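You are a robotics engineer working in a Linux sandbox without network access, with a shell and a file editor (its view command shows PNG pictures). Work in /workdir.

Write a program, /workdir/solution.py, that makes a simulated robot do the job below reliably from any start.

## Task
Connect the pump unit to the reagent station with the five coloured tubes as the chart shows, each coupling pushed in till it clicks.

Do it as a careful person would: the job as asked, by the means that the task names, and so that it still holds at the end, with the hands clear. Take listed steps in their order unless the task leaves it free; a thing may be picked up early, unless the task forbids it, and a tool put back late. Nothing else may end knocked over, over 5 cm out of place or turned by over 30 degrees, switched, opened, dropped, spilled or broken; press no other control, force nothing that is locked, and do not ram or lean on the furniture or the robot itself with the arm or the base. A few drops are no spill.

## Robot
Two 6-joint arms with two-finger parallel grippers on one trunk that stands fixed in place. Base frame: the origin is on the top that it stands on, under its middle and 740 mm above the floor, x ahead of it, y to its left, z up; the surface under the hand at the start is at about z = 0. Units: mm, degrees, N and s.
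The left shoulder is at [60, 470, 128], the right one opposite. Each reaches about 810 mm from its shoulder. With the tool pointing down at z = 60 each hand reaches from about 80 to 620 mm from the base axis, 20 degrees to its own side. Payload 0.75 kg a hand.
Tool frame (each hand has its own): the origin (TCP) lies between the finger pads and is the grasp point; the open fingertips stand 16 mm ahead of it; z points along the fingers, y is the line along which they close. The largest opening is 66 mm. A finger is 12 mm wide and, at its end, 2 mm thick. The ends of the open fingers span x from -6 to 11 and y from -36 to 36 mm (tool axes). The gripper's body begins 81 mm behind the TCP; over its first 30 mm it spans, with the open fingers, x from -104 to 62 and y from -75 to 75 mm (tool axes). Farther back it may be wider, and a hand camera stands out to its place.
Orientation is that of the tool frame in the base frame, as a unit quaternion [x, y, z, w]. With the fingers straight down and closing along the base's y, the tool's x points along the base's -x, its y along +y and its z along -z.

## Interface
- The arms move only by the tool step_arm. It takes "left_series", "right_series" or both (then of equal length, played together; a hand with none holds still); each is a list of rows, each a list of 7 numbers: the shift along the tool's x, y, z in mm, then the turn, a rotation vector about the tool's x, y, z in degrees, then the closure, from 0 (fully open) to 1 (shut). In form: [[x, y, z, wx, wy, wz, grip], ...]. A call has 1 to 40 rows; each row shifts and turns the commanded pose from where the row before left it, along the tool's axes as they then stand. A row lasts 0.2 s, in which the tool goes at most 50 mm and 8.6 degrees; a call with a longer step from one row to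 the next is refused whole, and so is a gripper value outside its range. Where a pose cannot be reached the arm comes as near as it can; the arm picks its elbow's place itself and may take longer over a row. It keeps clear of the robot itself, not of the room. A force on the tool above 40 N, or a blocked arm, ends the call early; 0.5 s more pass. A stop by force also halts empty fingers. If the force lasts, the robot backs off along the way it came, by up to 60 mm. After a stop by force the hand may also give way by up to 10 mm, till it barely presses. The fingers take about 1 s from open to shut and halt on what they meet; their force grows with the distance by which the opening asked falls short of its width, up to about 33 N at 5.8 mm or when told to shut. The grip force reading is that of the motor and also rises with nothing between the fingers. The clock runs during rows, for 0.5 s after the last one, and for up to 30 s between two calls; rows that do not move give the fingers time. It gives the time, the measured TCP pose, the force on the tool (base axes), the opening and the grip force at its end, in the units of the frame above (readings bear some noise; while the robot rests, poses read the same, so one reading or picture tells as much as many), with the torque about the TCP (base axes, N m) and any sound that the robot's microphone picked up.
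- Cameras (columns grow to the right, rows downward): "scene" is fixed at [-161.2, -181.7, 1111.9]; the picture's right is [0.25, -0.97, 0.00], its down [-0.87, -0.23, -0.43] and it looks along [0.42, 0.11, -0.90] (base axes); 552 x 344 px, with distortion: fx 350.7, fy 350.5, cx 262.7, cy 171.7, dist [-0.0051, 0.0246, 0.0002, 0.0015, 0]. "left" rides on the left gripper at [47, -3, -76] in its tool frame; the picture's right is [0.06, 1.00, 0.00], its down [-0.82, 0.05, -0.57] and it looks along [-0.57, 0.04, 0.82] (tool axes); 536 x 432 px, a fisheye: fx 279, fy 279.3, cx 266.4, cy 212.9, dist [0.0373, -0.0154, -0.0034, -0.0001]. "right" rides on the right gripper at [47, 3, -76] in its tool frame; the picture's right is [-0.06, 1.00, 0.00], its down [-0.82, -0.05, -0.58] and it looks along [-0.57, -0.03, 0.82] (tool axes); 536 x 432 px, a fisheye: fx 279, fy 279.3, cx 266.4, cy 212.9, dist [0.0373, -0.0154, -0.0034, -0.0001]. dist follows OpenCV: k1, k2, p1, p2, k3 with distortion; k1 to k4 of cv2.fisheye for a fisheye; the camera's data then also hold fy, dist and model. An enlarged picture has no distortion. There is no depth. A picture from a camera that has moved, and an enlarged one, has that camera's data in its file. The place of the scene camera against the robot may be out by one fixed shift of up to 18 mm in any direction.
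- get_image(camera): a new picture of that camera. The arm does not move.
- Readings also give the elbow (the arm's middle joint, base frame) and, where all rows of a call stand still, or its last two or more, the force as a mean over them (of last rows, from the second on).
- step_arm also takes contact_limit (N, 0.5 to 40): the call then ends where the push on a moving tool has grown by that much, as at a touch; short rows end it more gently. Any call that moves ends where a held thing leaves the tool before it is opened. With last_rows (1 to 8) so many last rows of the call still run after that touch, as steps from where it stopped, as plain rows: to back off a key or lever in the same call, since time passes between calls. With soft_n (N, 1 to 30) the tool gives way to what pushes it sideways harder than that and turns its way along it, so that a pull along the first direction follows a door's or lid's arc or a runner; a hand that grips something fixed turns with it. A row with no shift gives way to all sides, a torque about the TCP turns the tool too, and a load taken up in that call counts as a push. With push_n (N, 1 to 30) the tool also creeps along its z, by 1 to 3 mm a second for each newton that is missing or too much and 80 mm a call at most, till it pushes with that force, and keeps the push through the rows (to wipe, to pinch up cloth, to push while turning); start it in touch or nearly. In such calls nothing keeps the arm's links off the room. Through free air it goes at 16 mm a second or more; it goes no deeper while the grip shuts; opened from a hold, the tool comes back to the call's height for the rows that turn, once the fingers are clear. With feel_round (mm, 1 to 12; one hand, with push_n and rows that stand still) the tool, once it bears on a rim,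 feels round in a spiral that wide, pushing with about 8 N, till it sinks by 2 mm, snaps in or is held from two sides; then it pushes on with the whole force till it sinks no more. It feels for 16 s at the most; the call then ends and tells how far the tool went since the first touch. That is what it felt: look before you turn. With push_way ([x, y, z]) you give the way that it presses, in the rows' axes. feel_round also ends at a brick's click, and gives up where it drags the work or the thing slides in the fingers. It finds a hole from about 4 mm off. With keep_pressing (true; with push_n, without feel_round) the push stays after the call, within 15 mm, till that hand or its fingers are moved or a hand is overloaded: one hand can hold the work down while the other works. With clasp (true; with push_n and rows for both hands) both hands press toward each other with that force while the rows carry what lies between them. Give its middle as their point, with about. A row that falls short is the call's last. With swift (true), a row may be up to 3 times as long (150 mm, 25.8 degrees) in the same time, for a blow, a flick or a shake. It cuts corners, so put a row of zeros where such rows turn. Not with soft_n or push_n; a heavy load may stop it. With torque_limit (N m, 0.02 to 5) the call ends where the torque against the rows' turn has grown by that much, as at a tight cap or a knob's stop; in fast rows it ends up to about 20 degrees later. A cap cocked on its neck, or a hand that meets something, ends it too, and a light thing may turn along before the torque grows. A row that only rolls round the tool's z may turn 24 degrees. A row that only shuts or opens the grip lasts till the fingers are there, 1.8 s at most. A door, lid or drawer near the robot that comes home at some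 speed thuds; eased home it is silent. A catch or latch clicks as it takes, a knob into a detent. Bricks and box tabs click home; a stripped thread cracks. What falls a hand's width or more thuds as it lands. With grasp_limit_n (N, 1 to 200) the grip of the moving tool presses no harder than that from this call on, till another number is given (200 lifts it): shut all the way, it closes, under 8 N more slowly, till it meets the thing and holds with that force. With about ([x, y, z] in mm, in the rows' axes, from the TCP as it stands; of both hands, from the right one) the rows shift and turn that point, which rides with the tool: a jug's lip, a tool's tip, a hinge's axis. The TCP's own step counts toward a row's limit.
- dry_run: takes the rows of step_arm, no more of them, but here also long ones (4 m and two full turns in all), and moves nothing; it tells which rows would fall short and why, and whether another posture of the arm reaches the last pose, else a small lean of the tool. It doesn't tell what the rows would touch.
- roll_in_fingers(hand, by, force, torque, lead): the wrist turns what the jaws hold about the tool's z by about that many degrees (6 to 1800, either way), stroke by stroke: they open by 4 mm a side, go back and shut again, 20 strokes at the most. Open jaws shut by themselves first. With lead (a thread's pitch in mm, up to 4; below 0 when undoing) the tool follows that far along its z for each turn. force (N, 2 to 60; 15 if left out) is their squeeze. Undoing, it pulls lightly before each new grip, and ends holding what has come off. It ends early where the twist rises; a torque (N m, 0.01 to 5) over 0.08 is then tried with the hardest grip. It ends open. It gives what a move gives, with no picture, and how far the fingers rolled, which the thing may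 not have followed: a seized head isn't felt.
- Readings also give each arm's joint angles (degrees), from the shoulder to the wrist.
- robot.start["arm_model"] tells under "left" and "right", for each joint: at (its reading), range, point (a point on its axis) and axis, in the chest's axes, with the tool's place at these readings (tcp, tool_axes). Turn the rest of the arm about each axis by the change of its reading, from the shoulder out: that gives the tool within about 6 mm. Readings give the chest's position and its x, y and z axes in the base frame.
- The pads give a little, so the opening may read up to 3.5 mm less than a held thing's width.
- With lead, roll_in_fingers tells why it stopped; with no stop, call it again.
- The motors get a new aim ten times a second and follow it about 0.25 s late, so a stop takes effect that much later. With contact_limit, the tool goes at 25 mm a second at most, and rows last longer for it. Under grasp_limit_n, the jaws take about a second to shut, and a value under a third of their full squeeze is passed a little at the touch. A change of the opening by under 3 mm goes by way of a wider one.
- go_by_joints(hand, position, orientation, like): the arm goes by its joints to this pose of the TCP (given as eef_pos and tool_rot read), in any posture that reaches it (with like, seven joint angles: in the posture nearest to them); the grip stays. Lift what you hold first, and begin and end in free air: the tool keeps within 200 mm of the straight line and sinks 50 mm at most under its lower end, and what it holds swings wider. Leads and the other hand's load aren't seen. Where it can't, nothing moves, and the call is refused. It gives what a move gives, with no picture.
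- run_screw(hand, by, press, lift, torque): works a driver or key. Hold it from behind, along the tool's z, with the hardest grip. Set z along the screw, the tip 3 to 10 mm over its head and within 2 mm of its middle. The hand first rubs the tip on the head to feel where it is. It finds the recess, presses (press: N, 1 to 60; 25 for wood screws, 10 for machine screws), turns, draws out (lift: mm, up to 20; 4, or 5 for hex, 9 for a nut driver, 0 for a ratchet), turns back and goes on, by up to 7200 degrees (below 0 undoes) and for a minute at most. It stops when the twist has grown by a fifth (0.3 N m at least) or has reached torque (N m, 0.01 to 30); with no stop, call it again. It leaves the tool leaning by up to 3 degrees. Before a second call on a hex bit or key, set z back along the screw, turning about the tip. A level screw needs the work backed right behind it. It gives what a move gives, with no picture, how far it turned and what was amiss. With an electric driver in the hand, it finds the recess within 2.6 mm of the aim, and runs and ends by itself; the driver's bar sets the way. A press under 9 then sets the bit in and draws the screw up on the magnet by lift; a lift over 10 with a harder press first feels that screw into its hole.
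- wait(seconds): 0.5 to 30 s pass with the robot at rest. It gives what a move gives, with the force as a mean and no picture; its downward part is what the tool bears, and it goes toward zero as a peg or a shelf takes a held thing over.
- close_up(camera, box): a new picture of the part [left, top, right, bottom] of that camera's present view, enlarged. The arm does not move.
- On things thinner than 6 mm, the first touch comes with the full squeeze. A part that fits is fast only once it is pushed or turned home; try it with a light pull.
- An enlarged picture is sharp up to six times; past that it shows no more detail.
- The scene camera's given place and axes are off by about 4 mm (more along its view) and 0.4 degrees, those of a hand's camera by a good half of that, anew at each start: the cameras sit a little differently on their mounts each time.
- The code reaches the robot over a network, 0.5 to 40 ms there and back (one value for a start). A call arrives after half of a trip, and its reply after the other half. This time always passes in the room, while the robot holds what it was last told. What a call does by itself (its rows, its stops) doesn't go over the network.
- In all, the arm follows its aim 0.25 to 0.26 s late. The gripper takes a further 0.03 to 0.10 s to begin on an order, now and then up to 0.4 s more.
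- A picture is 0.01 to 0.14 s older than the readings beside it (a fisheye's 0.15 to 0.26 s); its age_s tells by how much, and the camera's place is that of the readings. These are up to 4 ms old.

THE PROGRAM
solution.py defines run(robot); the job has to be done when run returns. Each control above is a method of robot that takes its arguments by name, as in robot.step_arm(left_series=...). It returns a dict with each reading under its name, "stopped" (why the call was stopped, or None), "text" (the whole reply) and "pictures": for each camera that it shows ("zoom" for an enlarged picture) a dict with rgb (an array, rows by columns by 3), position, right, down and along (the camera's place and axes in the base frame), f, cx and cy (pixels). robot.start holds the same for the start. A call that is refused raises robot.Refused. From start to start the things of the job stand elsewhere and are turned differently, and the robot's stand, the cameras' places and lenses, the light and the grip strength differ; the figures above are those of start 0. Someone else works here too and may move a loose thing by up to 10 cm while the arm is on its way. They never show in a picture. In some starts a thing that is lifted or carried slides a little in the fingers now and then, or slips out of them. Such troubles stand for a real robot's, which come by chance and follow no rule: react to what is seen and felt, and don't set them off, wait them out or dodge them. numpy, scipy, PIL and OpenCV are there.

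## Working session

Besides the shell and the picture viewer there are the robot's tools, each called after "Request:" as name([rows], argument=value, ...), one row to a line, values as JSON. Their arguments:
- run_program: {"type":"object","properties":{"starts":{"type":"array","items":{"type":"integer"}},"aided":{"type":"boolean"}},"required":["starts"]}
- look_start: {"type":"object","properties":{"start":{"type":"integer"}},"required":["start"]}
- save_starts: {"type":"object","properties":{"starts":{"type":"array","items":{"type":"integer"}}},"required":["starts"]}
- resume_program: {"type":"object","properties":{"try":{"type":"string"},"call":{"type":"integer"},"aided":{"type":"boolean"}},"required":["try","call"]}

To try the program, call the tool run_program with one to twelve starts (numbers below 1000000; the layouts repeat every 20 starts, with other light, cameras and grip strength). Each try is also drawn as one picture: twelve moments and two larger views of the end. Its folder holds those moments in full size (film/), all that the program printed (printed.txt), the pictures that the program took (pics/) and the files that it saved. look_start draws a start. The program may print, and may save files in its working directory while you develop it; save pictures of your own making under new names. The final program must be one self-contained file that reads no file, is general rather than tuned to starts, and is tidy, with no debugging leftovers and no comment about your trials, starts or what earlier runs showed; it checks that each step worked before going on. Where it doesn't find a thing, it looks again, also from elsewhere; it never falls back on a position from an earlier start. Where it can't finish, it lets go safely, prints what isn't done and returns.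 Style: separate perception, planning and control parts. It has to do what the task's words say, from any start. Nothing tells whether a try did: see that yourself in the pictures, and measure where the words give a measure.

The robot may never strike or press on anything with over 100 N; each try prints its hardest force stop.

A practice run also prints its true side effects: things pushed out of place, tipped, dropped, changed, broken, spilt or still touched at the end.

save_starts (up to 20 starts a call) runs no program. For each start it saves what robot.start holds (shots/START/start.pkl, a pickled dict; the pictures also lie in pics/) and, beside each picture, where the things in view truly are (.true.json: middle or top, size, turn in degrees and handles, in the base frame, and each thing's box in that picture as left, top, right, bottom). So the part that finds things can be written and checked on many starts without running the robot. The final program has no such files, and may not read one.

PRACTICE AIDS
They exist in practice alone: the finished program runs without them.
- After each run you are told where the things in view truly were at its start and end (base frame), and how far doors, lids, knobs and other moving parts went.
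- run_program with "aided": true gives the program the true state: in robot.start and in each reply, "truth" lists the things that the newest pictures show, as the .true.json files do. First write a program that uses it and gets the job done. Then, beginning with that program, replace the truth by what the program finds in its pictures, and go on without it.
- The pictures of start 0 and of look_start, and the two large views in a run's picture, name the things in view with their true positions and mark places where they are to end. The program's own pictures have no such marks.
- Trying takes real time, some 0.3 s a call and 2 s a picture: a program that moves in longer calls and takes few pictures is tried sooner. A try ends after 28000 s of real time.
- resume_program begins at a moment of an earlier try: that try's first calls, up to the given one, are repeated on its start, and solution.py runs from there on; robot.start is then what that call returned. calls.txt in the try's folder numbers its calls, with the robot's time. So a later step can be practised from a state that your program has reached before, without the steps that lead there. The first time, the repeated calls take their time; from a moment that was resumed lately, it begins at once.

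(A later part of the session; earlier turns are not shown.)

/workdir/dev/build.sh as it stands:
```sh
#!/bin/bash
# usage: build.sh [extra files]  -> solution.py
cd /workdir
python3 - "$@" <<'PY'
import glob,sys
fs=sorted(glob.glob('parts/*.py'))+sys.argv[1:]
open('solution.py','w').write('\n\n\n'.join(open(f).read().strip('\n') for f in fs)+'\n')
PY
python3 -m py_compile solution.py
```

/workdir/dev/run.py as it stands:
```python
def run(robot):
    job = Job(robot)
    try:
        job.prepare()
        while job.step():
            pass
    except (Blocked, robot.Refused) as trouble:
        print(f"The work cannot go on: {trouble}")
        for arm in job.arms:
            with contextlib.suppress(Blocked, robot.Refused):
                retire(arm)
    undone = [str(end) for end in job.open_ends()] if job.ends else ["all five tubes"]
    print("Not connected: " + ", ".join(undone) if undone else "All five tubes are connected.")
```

```bash
cd /workdir && cp -r parts dev/parts_033 && dev/build.sh dev/run.py && sed -n 1,720p solution.py
```

```text
"""Connect the pump unit to the reagent station with five coloured tubes, as the chart shows."""

import contextlib
import functools
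import itertools

import cv2
import numpy as np
from scipy.optimize import least_squares
from scipy.spatial.transform import Rotation


# ---------------------------------------------------------------- geometry

UP = np.array([0.0, 0.0, 1.0])


def unit(v):
    return v / np.linalg.norm(v)


def turn(axis, degrees):
    return Rotation.from_euler(axis, degrees, degrees=True).as_matrix()


def wrap(degrees):
    return (degrees + 180.0) % 360.0 - 180.0


class Pose:
    """A rigid placement: rotation R and position p (mm)."""

    def __init__(self, R=None, p=(0, 0, 0)):
        self.R = np.eye(3) if R is None else np.asarray(R, float)
        self.p = np.asarray(p, float)

    def __matmul__(self, other):
        return Pose(self.R @ other.R, self.R @ other.p + self.p)

    def __call__(self, points):
        return np.asarray(points, float) @ self.R.T + self.p

    def inv(self):
        return Pose(self.R.T, -self.R.T @ self.p)

    def shifted(self, by):
        """Moved along the outer frame's axes."""
        return Pose(self.R, self.p + by)

    def nudged(self, step):
        """Moved by a shift (mm) and a rotation vector (degrees) in its own axes."""
        return self @ Pose(Rotation.from_rotvec(step[3:6], degrees=True).as_matrix(), step[:3])

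    def step_to(self, other):
        """The step with which nudged() gives the other pose."""
        rel = self.inv() @ other
        return np.r_[rel.p, Rotation.from_matrix(rel.R).as_rotvec(degrees=True)]

    @property
    def heading(self):
        return float(np.degrees(np.arctan2(self.R[1, 0], self.R[0, 0])))


def level(x, y, z, heading):
    return Pose(turn("z", heading), (x, y, z))


class View:
    """A picture with its camera. The camera's pose has x right, y down and z along the view."""

    def __init__(self, picture):
        self.rgb = picture["rgb"]
        axes = np.column_stack([picture["right"], picture["down"], picture["along"]])
        self.pose = Pose(Rotation.from_matrix(axes).as_matrix(), picture["position"])
        self.focal = np.array([picture["f"], picture.get("fy", picture["f"])], float)
        self.centre = np.array([picture["cx"], picture["cy"]], float)
        self.fisheye = picture.get("model") == "fisheye"
        self.dist = np.asarray(picture.get("dist", np.zeros(5)), float)
        self.size = np.array(self.rgb.shape[1::-1])
        self.tool = None

    def paint(self):
        return Paint(self.rgb)

    def project(self, points, pose=None):
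        """Pixels of points in the base frame; the camera stands at pose, if that is given."""
        pose = pose or self.pose
        local = (np.asarray(points, float) - pose.p) @ pose.R
        k = self.dist
        if self.fisheye:
            off = np.maximum(np.linalg.norm(local[..., :2], axis=-1, keepdims=True), 1e-9)
            a = np.arctan2(off, local[..., 2:])
            xy = local[..., :2] / off * a * (1 + k[0] * a**2 + k[1] * a**4 + k[2] * a**6 + k[3] * a**8)
        else:
            xy = local[..., :2] / np.maximum(local[..., 2:], 1e-3)
            if k.any():
                x, y = xy[..., 0], xy[..., 1]
                rr = x * x + y * y
                gain = 1 + k[0] * rr + k[1] * rr**2 + k[4] * rr**3
                xy = np.stack([x * gain + 2 * k[2] * x * y + k[3] * (rr + 2 * x * x),
                               y * gain + 2 * k[3] * x * y + k[2] * (rr + 2 * y * y)], -1)
        return xy * self.focal + self.centre

    def rays(self, pixels):
        """Unit rays through the pixels, in the camera's own axes."""
        xy = ((np.asarray(pixels, float) - self.centre) / self.focal).reshape(-1, 1, 2)
        if len(xy) and self.dist.any():
            undistort = cv2.fisheye.undistortPoints if self.fisheye else cv2.undistortPoints
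            xy = undistort(xy, np.eye(3), self.dist)
        rays = np.c_[xy.reshape(-1, 2), np.ones(len(xy))]
        return rays / np.linalg.norm(rays, axis=1, keepdims=True)

    def at_height(self, pixels, z):
        rays = self.rays(pixels) @ self.pose.R.T
        return self.pose.p + rays * ((z - self.pose.p[2]) / np.minimum(rays[:, 2:], -1e-6))

    def shows(self, pixels, margin=0):
        return np.all((pixels >= margin) & (pixels <= self.size - 1 - margin), axis=-1)

    def box_round(self, pixels, margin):
        """Left, top, right and bottom of the part of the picture that holds these pixels."""
        first = np.clip(pixels.min(0) - margin, 0, self.size - 41)
        last = np.clip(pixels.max(0) + margin, first + 40, self.size - 1)
        return [int(v) for v in (*first, *last)]

    def scale_at(self, point):
        """Pixels per millimetre at the point's distance."""
        return self.focal[0] / np.linalg.norm(point - self.pose.p)


def sample(image, pixels):
    """The image's values at fractional pixels."""
    flat = np.asarray(pixels, np.float32).reshape(-1, pixels.shape[-2], 2)
    values = cv2.remap(image, flat, None, cv2.INTER_LINEAR, borderMode=cv2.BORDER_REPLICATE)
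    return values.reshape(pixels.shape[:-1] + image.shape[2:])


class Chain:
    """One arm's kinematics, from the robot's own model of it."""

    JOINTS = [0, 1, 3, 4, 5, 6]

    def __init__(self, model, chest):
        self.at = np.array(model["at"])[self.JOINTS]
        self.limits = np.array(model["range"])[self.JOINTS]
        self.points = np.array(model["point"])[self.JOINTS] + chest
        self.axes = np.array([unit(np.array(model["axis"][k])) for k in self.JOINTS])
        self.skew = np.array([np.cross(np.eye(3), a) for a in self.axes])
        self.tool = Pose(Rotation.from_matrix(np.array(model["tool_axes"]).T).as_matrix(), model["tcp"] + chest)

    def links(self, q):
        """The tool's pose, and each joint's point and axis."""
        R, p, points, axes = np.eye(3), np.zeros(3), [], []
        for point, axis, K, a in zip(self.points, self.axes, self.skew, np.radians(q - self.at)):
            points.append(R @ point + p)
            axes.append(R @ axis)
            R = R @ (np.eye(3) + np.sin(a) * K + (1 - np.cos(a)) * K @ K)
            p = points[-1] - R @ point
        return Pose(R, p) @ self.tool, np.array(points), np.array(axes)

    def forward(self, q):
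        return self.links(q)[0]

    def slopes(self, q, point):
        """How a point that rides on the tool moves with each joint (mm a radian, a row for each joint)."""
        _, points, axes = self.links(q)
        return np.cross(axes, point - points)

    def allows(self, q, margin):
        return bool(np.all((q > self.limits[:, 0] + margin) & (q < self.limits[:, 1] - margin)))

    def inverse(self, pose, near):
        """The joint angles for a pose that follow on from the near ones, or None if it is out of reach."""
        q = np.array(near, float)
        for _ in range(40):
            now, points, axes = self.links(q)
            error = np.r_[pose.p - now.p, 200 * cv2.Rodrigues(pose.R @ now.R.T)[0].ravel()]
            if np.abs(error).max() < 0.01:
                return q
            slopes = np.c_[np.cross(axes, now.p - points), 200 * axes].T
            step = np.degrees(np.linalg.solve(slopes.T @ slopes + np.eye(6), slopes.T @ error))
            q += step * min(1.0, 20 / np.abs(step).max())
        return None


def hand_pose(position, heading, pitch, roll=0.0):
    """The tool pointing down, leaned toward the heading by pitch and then about the heading by roll."""
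    return Pose(turn("z", heading) @ turn("x", roll) @ turn("y", -pitch) @ np.diag([-1.0, 1.0, -1.0]), position)


# ---------------------------------------------------------------- perception: colours and outlines

COLOURS = ("green", "yellow", "blue", "black", "red")


class Paint:
    """A picture's colours, freed of the cast of its light.

    A field has two layers: one that tells a thing from its surroundings in light and shade alike, and one in
    proportion to the brightness, in which a blurred edge keeps its true place."""

    def __init__(self, rgb):
        image = cv2.GaussianBlur(rgb.astype(np.float32), (0, 0), 0.7)
        few = image[::4, ::4].reshape(-1, 3)
        top = few.max(1)
        grey = few[(top > 70) & (top < 250) & (top - few.min(1) < 0.3 * top)]
        cast = np.median(grey / grey.mean(1, keepdims=True), axis=0) if len(grey) > 50 else np.float32(1)
        self.image = image / cast
        self.value = self.image.max(2)
        self.chroma = (self.value - self.image.min(2)) / (self.value + 20)

    def darkness(self):
        return np.dstack([-1.5 * np.log(self.value + 5), -self.value])

    def whiteness(self):
        least = self.image.min(2)
        return np.dstack([3 * np.log(least + 20), least])

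    def tint(self, colour):
        """The field that is about 1 where the picture has the colour, and 0 or less elsewhere."""
        r, g, b = np.moveaxis(self.image, 2, 0)
        if colour == "black":
            ground = cv2.morphologyEx(cv2.blur(self.value, (9, 9)), cv2.MORPH_CLOSE, np.ones((151, 151), np.uint8))
            ground = np.minimum(cv2.blur(ground, (61, 61)), 1.2 * np.percentile(self.value, 70))
            dark = np.log(0.9 * ground / (self.value + 5))
            return np.dstack([dark / 0.7 - 3 * np.maximum(self.chroma - 0.2, 0), -self.value]).astype(np.float32)
        lead, full = {"red": (r - np.maximum(1.25 * g, b), 0.5), "green": (g - np.maximum(r, b), 0.3),
                      "blue": (b - np.maximum(r, g), 0.4), "yellow": (np.minimum(r, 2 * g - 0.8 * r) - b, 0.5)}[colour]
        return np.dstack([np.clip(lead / (self.value + 20) / full, 0, 1.2), np.maximum(lead, 0)])


def hull_of(view, points):
    return cv2.convexHull(view.project(points).astype(np.float32))


def uncovered(pixels, hulls, margin):
    """Which pixels lie outside all the convex outlines, even when these are widened by the margin."""
    free = np.ones(len(pixels), bool)
    for hull in hulls:
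        corners = hull.reshape(-1, 2)
        edges = np.roll(corners, -1, 0) - corners
        normals = np.c_[edges[:, 1], -edges[:, 0]] / np.maximum(np.linalg.norm(edges, axis=1, keepdims=True), 1e-9)
        free &= (pixels @ normals.T - (corners * normals).sum(1)).max(1) >= margin
    return free


def outline(view, pose, part, step):
    """Evenly spaced points of a convex part's outline (in its own frame) and their outward normals in the picture."""
    pixels = view.project(pose(part))
    ring = cv2.convexHull(pixels.astype(np.float32), returnPoints=False).ravel()
    ring = np.r_[ring, ring[0]]
    edges = np.diff(pixels[ring], axis=0)
    lengths = np.maximum(np.linalg.norm(edges, axis=1), 1e-9)
    arc = np.r_[0, np.cumsum(lengths)]
    at = np.arange(step / 2, arc[-1], step)
    k = np.minimum(np.searchsorted(arc, at) - 1, len(edges) - 1)
    share = ((at - arc[k]) / lengths[k])[:, None]
    points = part[ring[k]] * (1 - share) + part[ring[k + 1]] * share
    return points, np.c_[edges[k, 1], -edges[k, 0]] / lengths[k, None]


def find_edges(field, pixels, normals, reach):
    """Where the field falls most steeply along each normal: the offset, and the height of that fall."""
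    step = max(0.5, reach / 30)
    s = np.arange(-reach - 6 * step, reach + 6.5 * step, step)
    profile = sample(field, pixels[:, None] + s[None, :, None] * normals[:, None])
    fall, sharp = np.moveaxis(profile[:, :-6] + profile[:, 1:-5] - profile[:, 5:-1] - profile[:, 6:], 2, 0)
    s, rows = s[3:-3], np.arange(len(pixels))
    rough = np.argmax(fall * np.exp(-0.5 * (s / reach) ** 2), axis=1)
    k = np.argmax(np.where(np.abs(s - s[rough, None]) < 2.6, sharp, -np.inf)[:, 1:-1], axis=1) + 1
    before, peak, after = sharp[rows, k - 1], sharp[rows, k], sharp[rows, k + 1]
    fine = np.clip(0.5 * (before - after) / np.minimum(before - 2 * peak + after, -1e-6), -1, 1)
    return s[k] + fine * step, fall[rows, rough] / 2


def contrast(field, pixels, normals, gap):
    """How much the field falls, on the whole, from a gap inside an outline to a gap outside it."""
    inner, outer = (sample(field, pixels + side * gap * normals)[..., 0] for side in (-1, 1))
    return np.clip(inner - outer, -0.5, 0.8).mean(-1)


class Fit:
    """A fitted pose, and for each part how many points of its outline show and how many of these lie on an edge."""

    def __init__(self, pose, shown, found):
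        self.pose, self.shown, self.found = pose, np.array(shown), np.array(found)
        self.support = self.found / np.maximum(self.shown, 1)
        self.score = 0.0


def fit_outline(view, parts_at, start, spread, reaches, prior=None):
    """Pull a model's outline onto the picture's edges, looking as far for them as each of the reaches (mm) in turn.

    parts_at(pose) lists (field, points, normals) for each part; the field falls outward across its outline.
    spread tells how far the pose may lie from the prior (mm and degrees, in its own axes)."""
    pose, prior = start, prior or start
    stiff = 1 / np.asarray(spread, float) ** 2
    for reach in reaches:
        parts = parts_at(pose)
        shown = [len(points) for _, points, _ in parts]
        if sum(shown) < 12:
            return Fit(pose, shown, [0] * len(parts))
        scale = view.scale_at(pose.p)
        found = [find_edges(field, view.project(pose(points)), normals, max(reach * scale, 2.0))
                 for field, points, normals in parts if len(points)]
        offset, height = (np.concatenate(column) for column in zip(*found))
        points, normals = (np.vstack([part[k] for part in parts]) for k in (1, 2))
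        target = view.project(pose(points)) + offset[:, None] * normals
        clear = height > 0.12
        noise = max(0.12 * reach * scale, 0.7)

        def misses(at):
            return ((view.project(at(points)) - target) * normals).sum(1)

        for _ in range(4):
            miss = misses(pose)
            slopes = np.column_stack([(misses(pose.nudged(d)) - miss) / 0.05 for d in 0.05 * np.eye(6)])
            weight = clear / (noise**2 + miss**2)
            pose = pose.nudged(np.linalg.solve(slopes.T @ (slopes * weight[:, None]) + np.diag(stiff),
                                               stiff * pose.step_to(prior) - slopes.T @ (weight * miss)))
    good = clear & (np.abs(misses(pose)) < max(0.4 * scale, 1.2))
    return Fit(pose, shown, [part.sum() for part in np.split(good, np.cumsum(shown)[:-1])])


# ---------------------------------------------------------------- perception: couplings
# A coupling's frame: origin in the middle of its square body, x toward its white nose, z up.

BODY_HALF = np.array([14.0, 8.0, 8.0])
NOSE_TIP = 28.0
RELIEF_END = -24.0
TUBE_RADIUS = 2.5
LOOSE_SPREAD = (15, 15, 6, 15, 8, 25)
DISTANT_SPREAD = (20, 20, 0.4, 1, 1, 30)
HELD_SPREAD = (5, 1.5, 4, 6, 10, 2)
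LEAST_SCORE, LIKELY_SCORE, SURE_SCORE = 0.55, 0.65, 0.75


def rounded_box(half, radius):
    ways = np.array([unit(np.array(w, float)) for w in itertools.product(range(3), repeat=3) if any(w)])
< truncated lines 341-438 >
...      guesses = [level(*place, heading) for heading in range(0, 360, 20)]
        ranked = sorted(((self.likeness(guess), k) for k, guess in enumerate(guesses)), reverse=True)
        return [self.fit(guesses[k] @ Pose(turn("x", roll)), spread)
                for likeness, k in ranked[:count] if likeness > 0.4 for roll in (0, 40)]

    def patches(self, allowed, least_tint, radius):
        """Allowed places on the table with a patch of this much tint and about this radius, the widest first."""
        depth = cv2.distanceTransform((self.tint[..., 0] > least_tint).astype(np.uint8), cv2.DIST_L2, 5)
        peaks = np.argwhere((depth > 1.5) & (depth >= cv2.dilate(depth, np.ones((7, 7), np.uint8))))[:, ::-1]
        if not len(peaks):
            return []
        places = self.view.at_height(peaks, radius)
        radii = depth[peaks[:, 1], peaks[:, 0]] * np.linalg.norm(places - self.view.pose.p, axis=1) / self.view.focal[0]
        keep = (radii > 0.56 * radius) & (radii < 2 * radius) & self.shown(peaks, 0) & allowed(places)
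        return places[keep][np.argsort(-radii[keep])]

    def find(self, allowed, spread, least=SURE_SCORE):
        """All couplings that lie on the table at allowed places and score this well, as fits, the best first."""
        fits = []
        for least_tint in self.least_tints:
            tried = []
            for place in self.patches(allowed, least_tint, BODY_HALF[2]):
                known = any(fit.score > 0.9 and np.linalg.norm(place - fit.pose.p) < 15 for fit in fits)
                if len(tried) < 25 and not known and all(np.linalg.norm(place - other) > 7 for other in tried):
                    tried.append(place)
                    fits += self.fits_at(place, spread, 3)
        return distinct(fit for fit in fits if fit.score > least and self.is_credible(fit))

    def is_credible(self, fit):
        """Whether a fit lies near the table and, as shadows and lettering are black too, a black one shows its nose."""
        nose_outlined = fit.found[2] >= 10 and fit.support[2] > 0.5
        return fit.pose.p[2] < 40 and (self.colour != "black" or nose_outlined or self.has_bright_nose(fit.pose))

    def has_bright_nose(self, pose):
        nose, ground = (sample(self.white, self.view.project(pose(part)))[:, 1] for part in (CORES[2], ROUND_NOSE))
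        return np.percentile(nose, 75) > 1.3 * np.median(ground)

    def likely(self, allowed):
        """The poses of the couplings at allowed places, with doubtful ones last and only if their nose stands out."""
        fits = self.find(allowed, LOOSE_SPREAD, LIKELY_SCORE)
        return [fit.pose for fit in fits if fit.score > SURE_SCORE or self.has_bright_nose(fit.pose)]

    def stretches(self, allowed):
        """Poses, heading either way along the tube, of allowed places where it lies straight and clear of others."""
        poses = []
        for place in (place for tint in self.least_tints for place in self.patches(allowed, tint, TUBE_RADIUS)):
            guesses = [level(*place, heading) for heading in range(0, 180, 6)]
            pixels = self.view.project([guess(STRETCH) for guess in guesses])
            tints = sample(self.tint, pixels)[..., 0]
            ridges = tints[:, 0] - tints[:, 1:3].max(1)
            k = np.argmax(ridges.mean(1))
            if ridges[k].min() > 0.35 and self.shown(pixels[k].reshape(-1, 2), 2 * self.view.scale_at(place)).all():
                poses.append(guesses[k])
        return poses

    def near(self, guess, allowed):
        """The pose of the loose coupling that shows best round a guessed pose, or None."""
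        def best_of(fits):
            return max(fits, key=lambda f: f.score - 0.002 * np.linalg.norm(f.pose.p - guess.p))

        best = self.fit(guess, LOOSE_SPREAD)
        if best.score < 0.85:
            best = best_of([best, *self.find(allowed, LOOSE_SPREAD, LEAST_SCORE)])
        if best.score < 0.85:
            starts = [level(*best.pose.p, best.pose.heading + swing) @ Pose(turn("x", roll))
                      for swing in (0, 20, -20, 180, 200, 160) for roll in (0, 40)]
            best = best_of([best, *filter(self.is_credible, (self.fit(start, LOOSE_SPREAD) for start in starts))])
        return best.pose if best.score > LEAST_SCORE else None

    def fills(self, pose):
        """Whether the colour fills the rear of a coupling at about this pose, which is clear of a port's dark ring."""
        for dy, dz in itertools.product((0, -3, 3), repeat=2):
            pixels = self.view.project(pose(REAR + (0, dy, dz)))
            tints = sample(self.tint, pixels)[self.shown(pixels, 0), 0]
            if (tints > 0.45).sum() > 0.88 * max(len(tints), len(REAR) / 2):
                return True
        return False

    def in_fingers(self, guess):
        """The pose of a held coupling, which may have slid, tipped or rolled from the guess; or None."""
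        best = None
        for roll, slope, x, z in itertools.product((0, 45), (0, -20, 20), (0, -6, 6), (0, -4, 4)):
            start = guess @ Pose(turn("y", slope) @ turn("x", roll), (x, 0, z))
            fit = self.fit(start, HELD_SPREAD, (3, 2, 1.2, 0.8, 0.6))
            support = fit.found[:2].sum() / max(fit.shown[:2].sum(), 1)
            if fit.score > (best.score + 0.03 if best else 0.4) and support > 0.7:
                best = fit
                if support > 0.88:
                    break
        return best and best.pose


def distinct(fits):
    """The fits without repeats, the best first."""
    kept = []
    for fit in sorted(fits, key=lambda f: -f.score):
        if all(np.linalg.norm(fit.pose.p - other.pose.p) > 20 for other in kept):
            kept.append(fit)
    return kept


# ---------------------------------------------------------------- perception: the hand's own fingers

FINGER = np.array([[8.5, 0.1, 16], [8.5, 2.1, 16], [-1.2, 0.1, 15.4], [-1.2, 2.1, 15.4],
                   [20, 29, -42.3], [20, 6, -42.3], [-26.7, 7.1, -56.3], [-26.7, 25, -56.3]])
FINGERTIP = np.array([3.85, 0.0, 15.0])


def fingers(opening):
    """The corners of both fingers in the tool's frame."""
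    one = FINGER + [0, max(opening, 0) / 2, 0]
    return [one, one * [1, -1, 1]]


def finger_hulls(view):
    return [hull_of(view, view.tool(finger)) for finger in fingers(view.opening)] if view.tool else []


def fingertip_shift(view):
    """How far the fingers stand from where the camera's data put them (tool axes), or None if they do not show."""
    dark = view.paint.darkness()

    def parts_at(pose):
        parts = []
        for finger in fingers(view.opening):
            points, normals = outline(view, pose, finger, 0.6 * view.scale_at(pose.p))
            near_tip = (points[:, 2] > -12) & view.shows(view.project(pose(points)), 5)
            parts.append((dark, points[near_tip], normals[near_tip]))
        return parts

    points, normals = (np.vstack([part[k] for part in parts_at(view.tool)]) for k in (1, 2))
    shifts = np.array(list(itertools.product(np.arange(-9, 9.1, 1.5), repeat=3)))
    edge = contrast(dark, view.project(view.tool(points + shifts[:, None])), normals, 1.2 * view.scale_at(view.tool.p))
    start = view.tool @ Pose(None, shifts[np.argmax(edge - 0.002 * np.linalg.norm(shifts, axis=1))])
    fit = fit_outline(view, parts_at, start, (3, 3, 3, 0.01, 0.01, 0.01), (3, 2, 1.5, 0.8, 0.8))
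    return view.tool.step_to(fit.pose)[:3] if min(fit.support) > 0.7 else None


# ---------------------------------------------------------------- perception: ports
# A unit's frame: origin in its middle port, x into the face, y to the robot's left, z up.

PORT_PITCH = 54.0
PORT_HEIGHT = 60.0
RING = lathe((0, 11.2), corners=60)


def port_place(index):
    """The place of a port in its unit's frame, counted from the left."""
    return np.array([0.0, (2 - index) * PORT_PITCH, 0.0])


def ring_centres(view):
    """Pixels of the middles of all dark grey rings round a darker hole."""
    grey = view.paint.image.mean(2)
    found = []
    for threshold in np.geomspace(50, 170, 10):
        contours, _ = cv2.findContours((grey < threshold).astype(np.uint8), cv2.RETR_LIST, cv2.CHAIN_APPROX_NONE)
        for contour in contours:
            if not 20 < len(contour) < 500:
                continue
            centre, (short, long), angle = cv2.fitEllipse(contour)
            if not 4 < short < 200 or long > 3.6 * short or any(np.hypot(*(f - centre)) < long / 2 for f in found):
                continue
            axes = turn("z", angle)[:2, :2] * [short / 2, long / 2]
            radii = np.linalg.norm((contour[:, 0] - centre) @ np.linalg.inv(axes).T, axis=1)
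            if np.abs(radii - 1).mean() * short / 2 > 0.3 + 0.008 * short:
                continue
            a = np.linspace(0, 2 * np.pi, 16, endpoint=False)
            circles = centre + np.array([0.12, 0.7, 1.35])[:, None, None] * (np.c_[np.cos(a), np.sin(a)] @ axes.T)
            hole, ring, face = np.median(sample(grey, circles), axis=1)
            if hole < 0.88 * ring and ring < 0.85 * face and np.median(sample(view.paint.chroma, circles)[1]) < 0.3:
                found.append(np.array(centre))
    return np.array(found).reshape(-1, 2)


def port_rows(points):
    """The poses of units whose five ports are all among the points, the best supported first."""
    guesses = []
        span = a - b
        if abs(np.linalg.norm(span) / PORT_PITCH - 4) < 0.5 and abs(span[0]) < 0.6 * span[1]:
            hits = np.linalg.norm((points[:, None] - np.linspace(a, b, 5)) / [15, 9, 9], axis=2) < 1
            if hits.any(0).all():
                guesses.append((hits.sum(), level(*(a + b) / 2, np.degrees(np.arctan2(-span[0], span[1])))))
    rows = []
    for _, pose in sorted(guesses, key=lambda guess: -guess[0]):
        if all(np.linalg.norm(pose.p - other.p) > 5 * PORT_PITCH for other in rows):
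            rows.append(pose)
    return rows


def refit_port(view, guess, hidden):
    """A port's pose from the edge of its ring, which lies near the guess; None if too little of that edge shows."""
    dark, scale = view.paint.darkness(), view.scale_at(guess.p)

    def parts_at(pose):
        points, normals = outline(view, pose, RING, 0.6 * scale)
        free = uncovered(view.project(pose(points)), hidden, 1.0 * scale)
        return [(dark, points[free], normals[free])]

    _, points, normals = parts_at(guess)[0]
    if len(points) < 18:
        return None
    shifts = np.array([(0, *yz) for yz in itertools.product(np.arange(-9, 9.1, 0.75), repeat=2)])
    edge = contrast(dark, view.project(guess(points + shifts[:, None])), normals, 1.2 * scale)
    hole = contrast(dark, view.project(guess(points * 0.33 + shifts[:, None])), normals, 1.5 * scale)
    start = guess @ Pose(None, shifts[np.argmax(edge + 0.3 * hole)])
    fit = fit_outline(view, parts_at, start, (2.5, 3, 3, 0.01, 0.01, 0.01), (1.8, 1.2, 0.8))
    return fit.pose if fit.found[0] >= 18 and fit.support[0] > 0.5 else None


# ---------------------------------------------------------------- perception: the chart
# The chart stands behind the pump. Each row has a port's number, a coloured bar and a port's name.

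CHART = Pose(turn("y", 17), (200, 0, 130))
CHART_HALF_WIDTH, CHART_HEIGHT = 240, 280
ON_THE_BARS = {"pump": 90, "station": 0}
LABEL_ROW = (-14, -58)
GRAIN = 2


def flatten(view, plane, lefts, heights):
    """An upright picture of a part of the plane x = 0 of a frame, with GRAIN pixels to the millimetre."""
    y, z = np.meshgrid(np.arange(*lefts, -1 / GRAIN), np.arange(*heights, -1 / GRAIN))
    return sample(view.rgb, view.project(plane(np.stack([0 * y, y, z], -1))))


def ink(rgb):
    """How much darker than the paper round it each pixel is, from 0 to 1."""
    value = cv2.GaussianBlur(rgb.max(2).astype(np.float32), (0, 0), 0.7)
    paper = cv2.morphologyEx(value, cv2.MORPH_CLOSE, np.ones((20 * GRAIN + 1, 20 * GRAIN + 1), np.uint8))
    return 1 - value / (paper + 1)


def writing_beside(sheet, paint, colour, column, way):
    """The writing next to the colour's bar, which crosses this column; way is -1 for its left end, 1 for its right."""
    tint = paint.tint(colour)[..., 0]
    across = tint[:, column - 20 * GRAIN:column + 20 * GRAIN].min(1)
    ridge = across - np.maximum(np.roll(across, 10 * GRAIN), np.roll(across, -10 * GRAIN))
    row = int(np.argmax(cv2.blur(ridge[:, None], (1, 4 * GRAIN))))
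    if ridge[row] < 0.3 or not 20 * GRAIN < row < len(tint) - 20 * GRAIN:
        return None
    along = tint[row - 3 * GRAIN:row + 3 * GRAIN, column::way].max(0)
    end = int(np.argmax(along < 0.4 * across[row]))
    strip = ink(sheet)[row - 19 * GRAIN:row + 19 * GRAIN, column::way][:, end + 3 * GRAIN:]
    marks = strip > 0.5 * np.percentile(strip[:, :40 * GRAIN], 98)
    filled = np.flatnonzero(marks.any(0))
    if len(filled) < 6 * GRAIN:
        return None
    last = filled[np.argmax(np.diff(filled, append=np.inf) > 12 * GRAIN)]
    rows = np.flatnonzero(marks[:, :last + 1].any(1))
    return strip[max(rows[0] - GRAIN, 0):rows[-1] + GRAIN, max(filled[0] - GRAIN, 0):last + GRAIN][:, ::way]


def resemblance(writing, label):
    """The best correlation of a writing, at any size that fills a good part of the label, with that label."""
    scales = np.geomspace(0.6, 0.98, 14) * min(np.divide(label.shape, writing.shape))
    sized = (cv2.resize(writing, None, fx=k, fy=k, interpolation=cv2.INTER_AREA) for k in scales)
    return max(cv2.matchTemplate(label, template, cv2.TM_CCOEFF_NORMED).max() for template in sized)


def read_chart(name, of_chart, of_face, units):
    """Each colour's port on one unit, from a view of the chart and one of the unit's face; None if that is unclear.

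    The chart's writing is matched with the labels under the ports."""
    sheet = flatten(of_chart, units["pump"] @ CHART, (CHART_HALF_WIDTH, -CHART_HALF_WIDTH), (CHART_HEIGHT, 0))
    column, paint = (CHART_HALF_WIDTH - ON_THE_BARS[name]) * GRAIN, Paint(sheet)
    writings = [writing_beside(sheet, paint, colour, column, -1 if name == "pump" else 1) for colour in COLOURS]
    if any(writing is None for writing in writings):
        return None
    sides = np.array([0.55, -0.55]) * PORT_PITCH
    labels = [ink(flatten(of_face, units[name], port_place(k)[1] + sides, LABEL_ROW)) for k in range(5)]
    scores = np.array([[resemblance(writing, label) for label in labels] for writing in writings])
    best, second = sorted(itertools.permutations(range(5)), key=lambda order: -scores[range(5), order].sum())[:2]
    clear = np.median(scores[range(5), best]) > 0.7 and (scores[range(5), best] - scores[range(5), second]).sum() > 0.2
    return dict(zip(COLOURS, best)) if clear else None


# ---------------------------------------------------------------- perception: one frame for all cameras

WORK_AREA = np.array([[-60.0, -530.0], [540.0, 530.0]])
ARM_FEET = np.array([[60.0, 470.0], [60.0, -470.0]])
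FOOT_RADIUS = 100.0
```

```bash
cd /workdir && sed -n 338,440p solution.py
```

```text
def rounded_box(half, radius):
    ways = np.array([unit(np.array(w, float)) for w in itertools.product(range(3), repeat=3) if any(w)])
    octant = half - radius + radius * ways
    return np.unique(np.vstack([octant * s for s in itertools.product((-1, 1), repeat=3)]).round(2), axis=0)


def lathe(*rings, corners=20):
    a = np.linspace(0, 2 * np.pi, corners, endpoint=False)
    return np.vstack([np.c_[np.full(len(a), x), r * np.cos(a), r * np.sin(a)] for x, r in rings])


BODY = rounded_box(BODY_HALF, 2.75)
RELIEF = lathe((-BODY_HALF[0], 4.3), (RELIEF_END, 3.65))
NOSE = lathe((BODY_HALF[0], 3.0), (NOSE_TIP - 0.5, 3.0), (NOSE_TIP + 0.2, 2.3))
STUB = lathe((RELIEF_END, TUBE_RADIUS), (RELIEF_END - 12, TUBE_RADIUS))
CORES = [lathe((-10, 5), (-3, 5), (3, 5), (10, 5), corners=6), lathe(*((x, 1.5) for x in (-17, -20, -23)), corners=4),
         lathe(*((x, 1) for x in (18, 22, 26)), corners=4)]
REAR = np.vstack([lathe(*itertools.product((-12, -8, -4), (2.5, 5.5)), corners=8), CORES[1]])
ROUND_NOSE = np.array([(21 + 8 * np.cos(a), 8 * np.sin(a), 0) for a in np.radians(range(0, 360, 15))])
STRETCH = np.array([[(x, y, 0) for x in range(-15, 16, 5)] for y in (0, -7, 7, -12, 12)])


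def roll_of(coupling):
    """How far a coupling is rolled from lying flat on one of its four sides (degrees)."""
    return (np.degrees(np.arctan2(coupling.R[2, 1], coupling.R[2, 2])) + 45) % 90 - 45


class CouplingFinder:
    """Finds and fits couplings of one colour in one picture.

    Black merges with the shade round it, so it is sought at several depths of darkness."""

    def __init__(self, view, colour):
        self.view, self.colour, self.hidden = view, colour, finger_hulls(view)
        self.tint, self.white = view.paint.tint(colour), view.paint.whiteness()
        self.least_tints = (0.9, 0.45, 1.3) if colour == "black" else (0.45,)
        other_tubes = (view.paint.chroma > 0.4) & (self.tint[..., 0] < 0.15)
        self.from_others = cv2.distanceTransform((~other_tubes).astype(np.uint8), cv2.DIST_L2, 3)

    def shown(self, pixels, margin):
        """Which pixels are in the picture and this far from the fingers and from tubes of other colours."""
        if not len(pixels):
            return np.zeros(0, bool)
        clear_of_tubes = sample(self.from_others, pixels) > margin
        return uncovered(pixels, self.hidden, margin) & self.view.shows(pixels, 3) & clear_of_tubes

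    def parts_at(self, pose, whole=False):
        """Field, outline points and normals of body, strain relief and nose; unless whole, only those that show."""
        view, scale = self.view, self.view.scale_at(pose.p)
        body, relief, nose, stub = (hull_of(view, pose(part)) for part in (BODY, RELIEF, NOSE, STUB))
        from_ahead = pose.inv()(view.pose.p)[0] > BODY_HALF[0]
        parts = []
        for field, part, spacing, covers in ((self.tint, BODY, 0.9, [relief, stub] + [nose] * int(from_ahead)),
                                             (self.tint, RELIEF, 0.6, [body, stub]), (self.white, NOSE, 0.35, [body])):
            points, normals = outline(view, pose, part, spacing * max(scale, 1.5))
            pixels = view.project(pose(points))
            free = uncovered(pixels, covers, 0.5 * scale) & (whole | self.shown(pixels, scale))
            parts.append((field, points[free], normals[free]))
        return parts

    def in_sight(self, pose):
        """The share of a coupling's outline that the picture would show at this pose."""
        shown, whole = (sum(len(points) for _, points, _ in self.parts_at(pose, whole)) for whole in (False, True))
        return shown / max(whole, 1)

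    def colouring(self, pose):
        """From -1 to 1 for body, strain relief and nose: how well what shows of each has the colour that it should."""
        eye, agreements = pose.inv()(self.view.pose.p), []
        for core, sign in zip(CORES, (1, 1, -1)):
            pixels = self.view.project(pose(core))
            shown = self.shown(pixels, 0)
            if core is not CORES[0]:
                sight = core + np.linspace(0, 40, 20)[:, None, None] * unit(eye)
                shown &= ~(np.abs(sight) < BODY_HALF + 1.2).all(-1).any(0)
            agreement = sign * np.clip((sample(self.tint, pixels)[:, 0] - 0.35) / 0.2, -1, 1)
            agreements.append(agreement[shown].sum() / max(shown.sum(), 4))
        return np.array(agreements)

    def likeness(self, pose):
        """A quick measure of how much the picture looks like a coupling at about this pose."""
        scale, score = self.view.scale_at(pose.p), self.colouring(pose) @ (0.1, 0.15, 0.15)
        for (field, points, normals), gap, share in zip(self.parts_at(pose), (2.5, 1.8, 1.6), (1.0, 0.4, 0.5)):
            if len(points):
                score += share * contrast(field, self.view.project(pose(points)), normals, gap * scale)
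        return score

    def fit(self, guess, spread, reaches=(5, 3, 2, 1.2, 0.8, 0.6)):
        """The fit from a guess. Its score is the share of the outline that was found, or 0 if the colours are wrong."""
        rough = fit_outline(self.view, self.parts_at, guess, spread, reaches[:-2])
        fit = fit_outline(self.view, self.parts_at, rough.pose, spread, reaches[-4:])
        body, relief, nose = self.colouring(fit.pose)
        well_coloured = body > 0.1 and min(relief, nose) > -0.5 and relief + nose > -0.1
        if well_coloured and abs(fit.pose.R[2, 0]) < 0.6 and fit.found[0] >= 15:
            share = self.in_sight(fit.pose)
            fit.score = fit.found.sum() / fit.shown.sum() * share / (0.3 + 0.7 * share) - 0.001 * abs(roll_of(fit.pose))
        return fit

    def fits_at(self, place, spread, count):
        """Fits from the likeliest headings at a place, both lying flat and lying on an edge."""
        guesses = [level(*place, heading) for heading in range(0, 360, 20)]
        ranked = sorted(((self.likeness(guess), k) for k, guess in enumerate(guesses)), reverse=True)
        return [self.fit(guesses[k] @ Pose(turn("x", roll)), spread)
```

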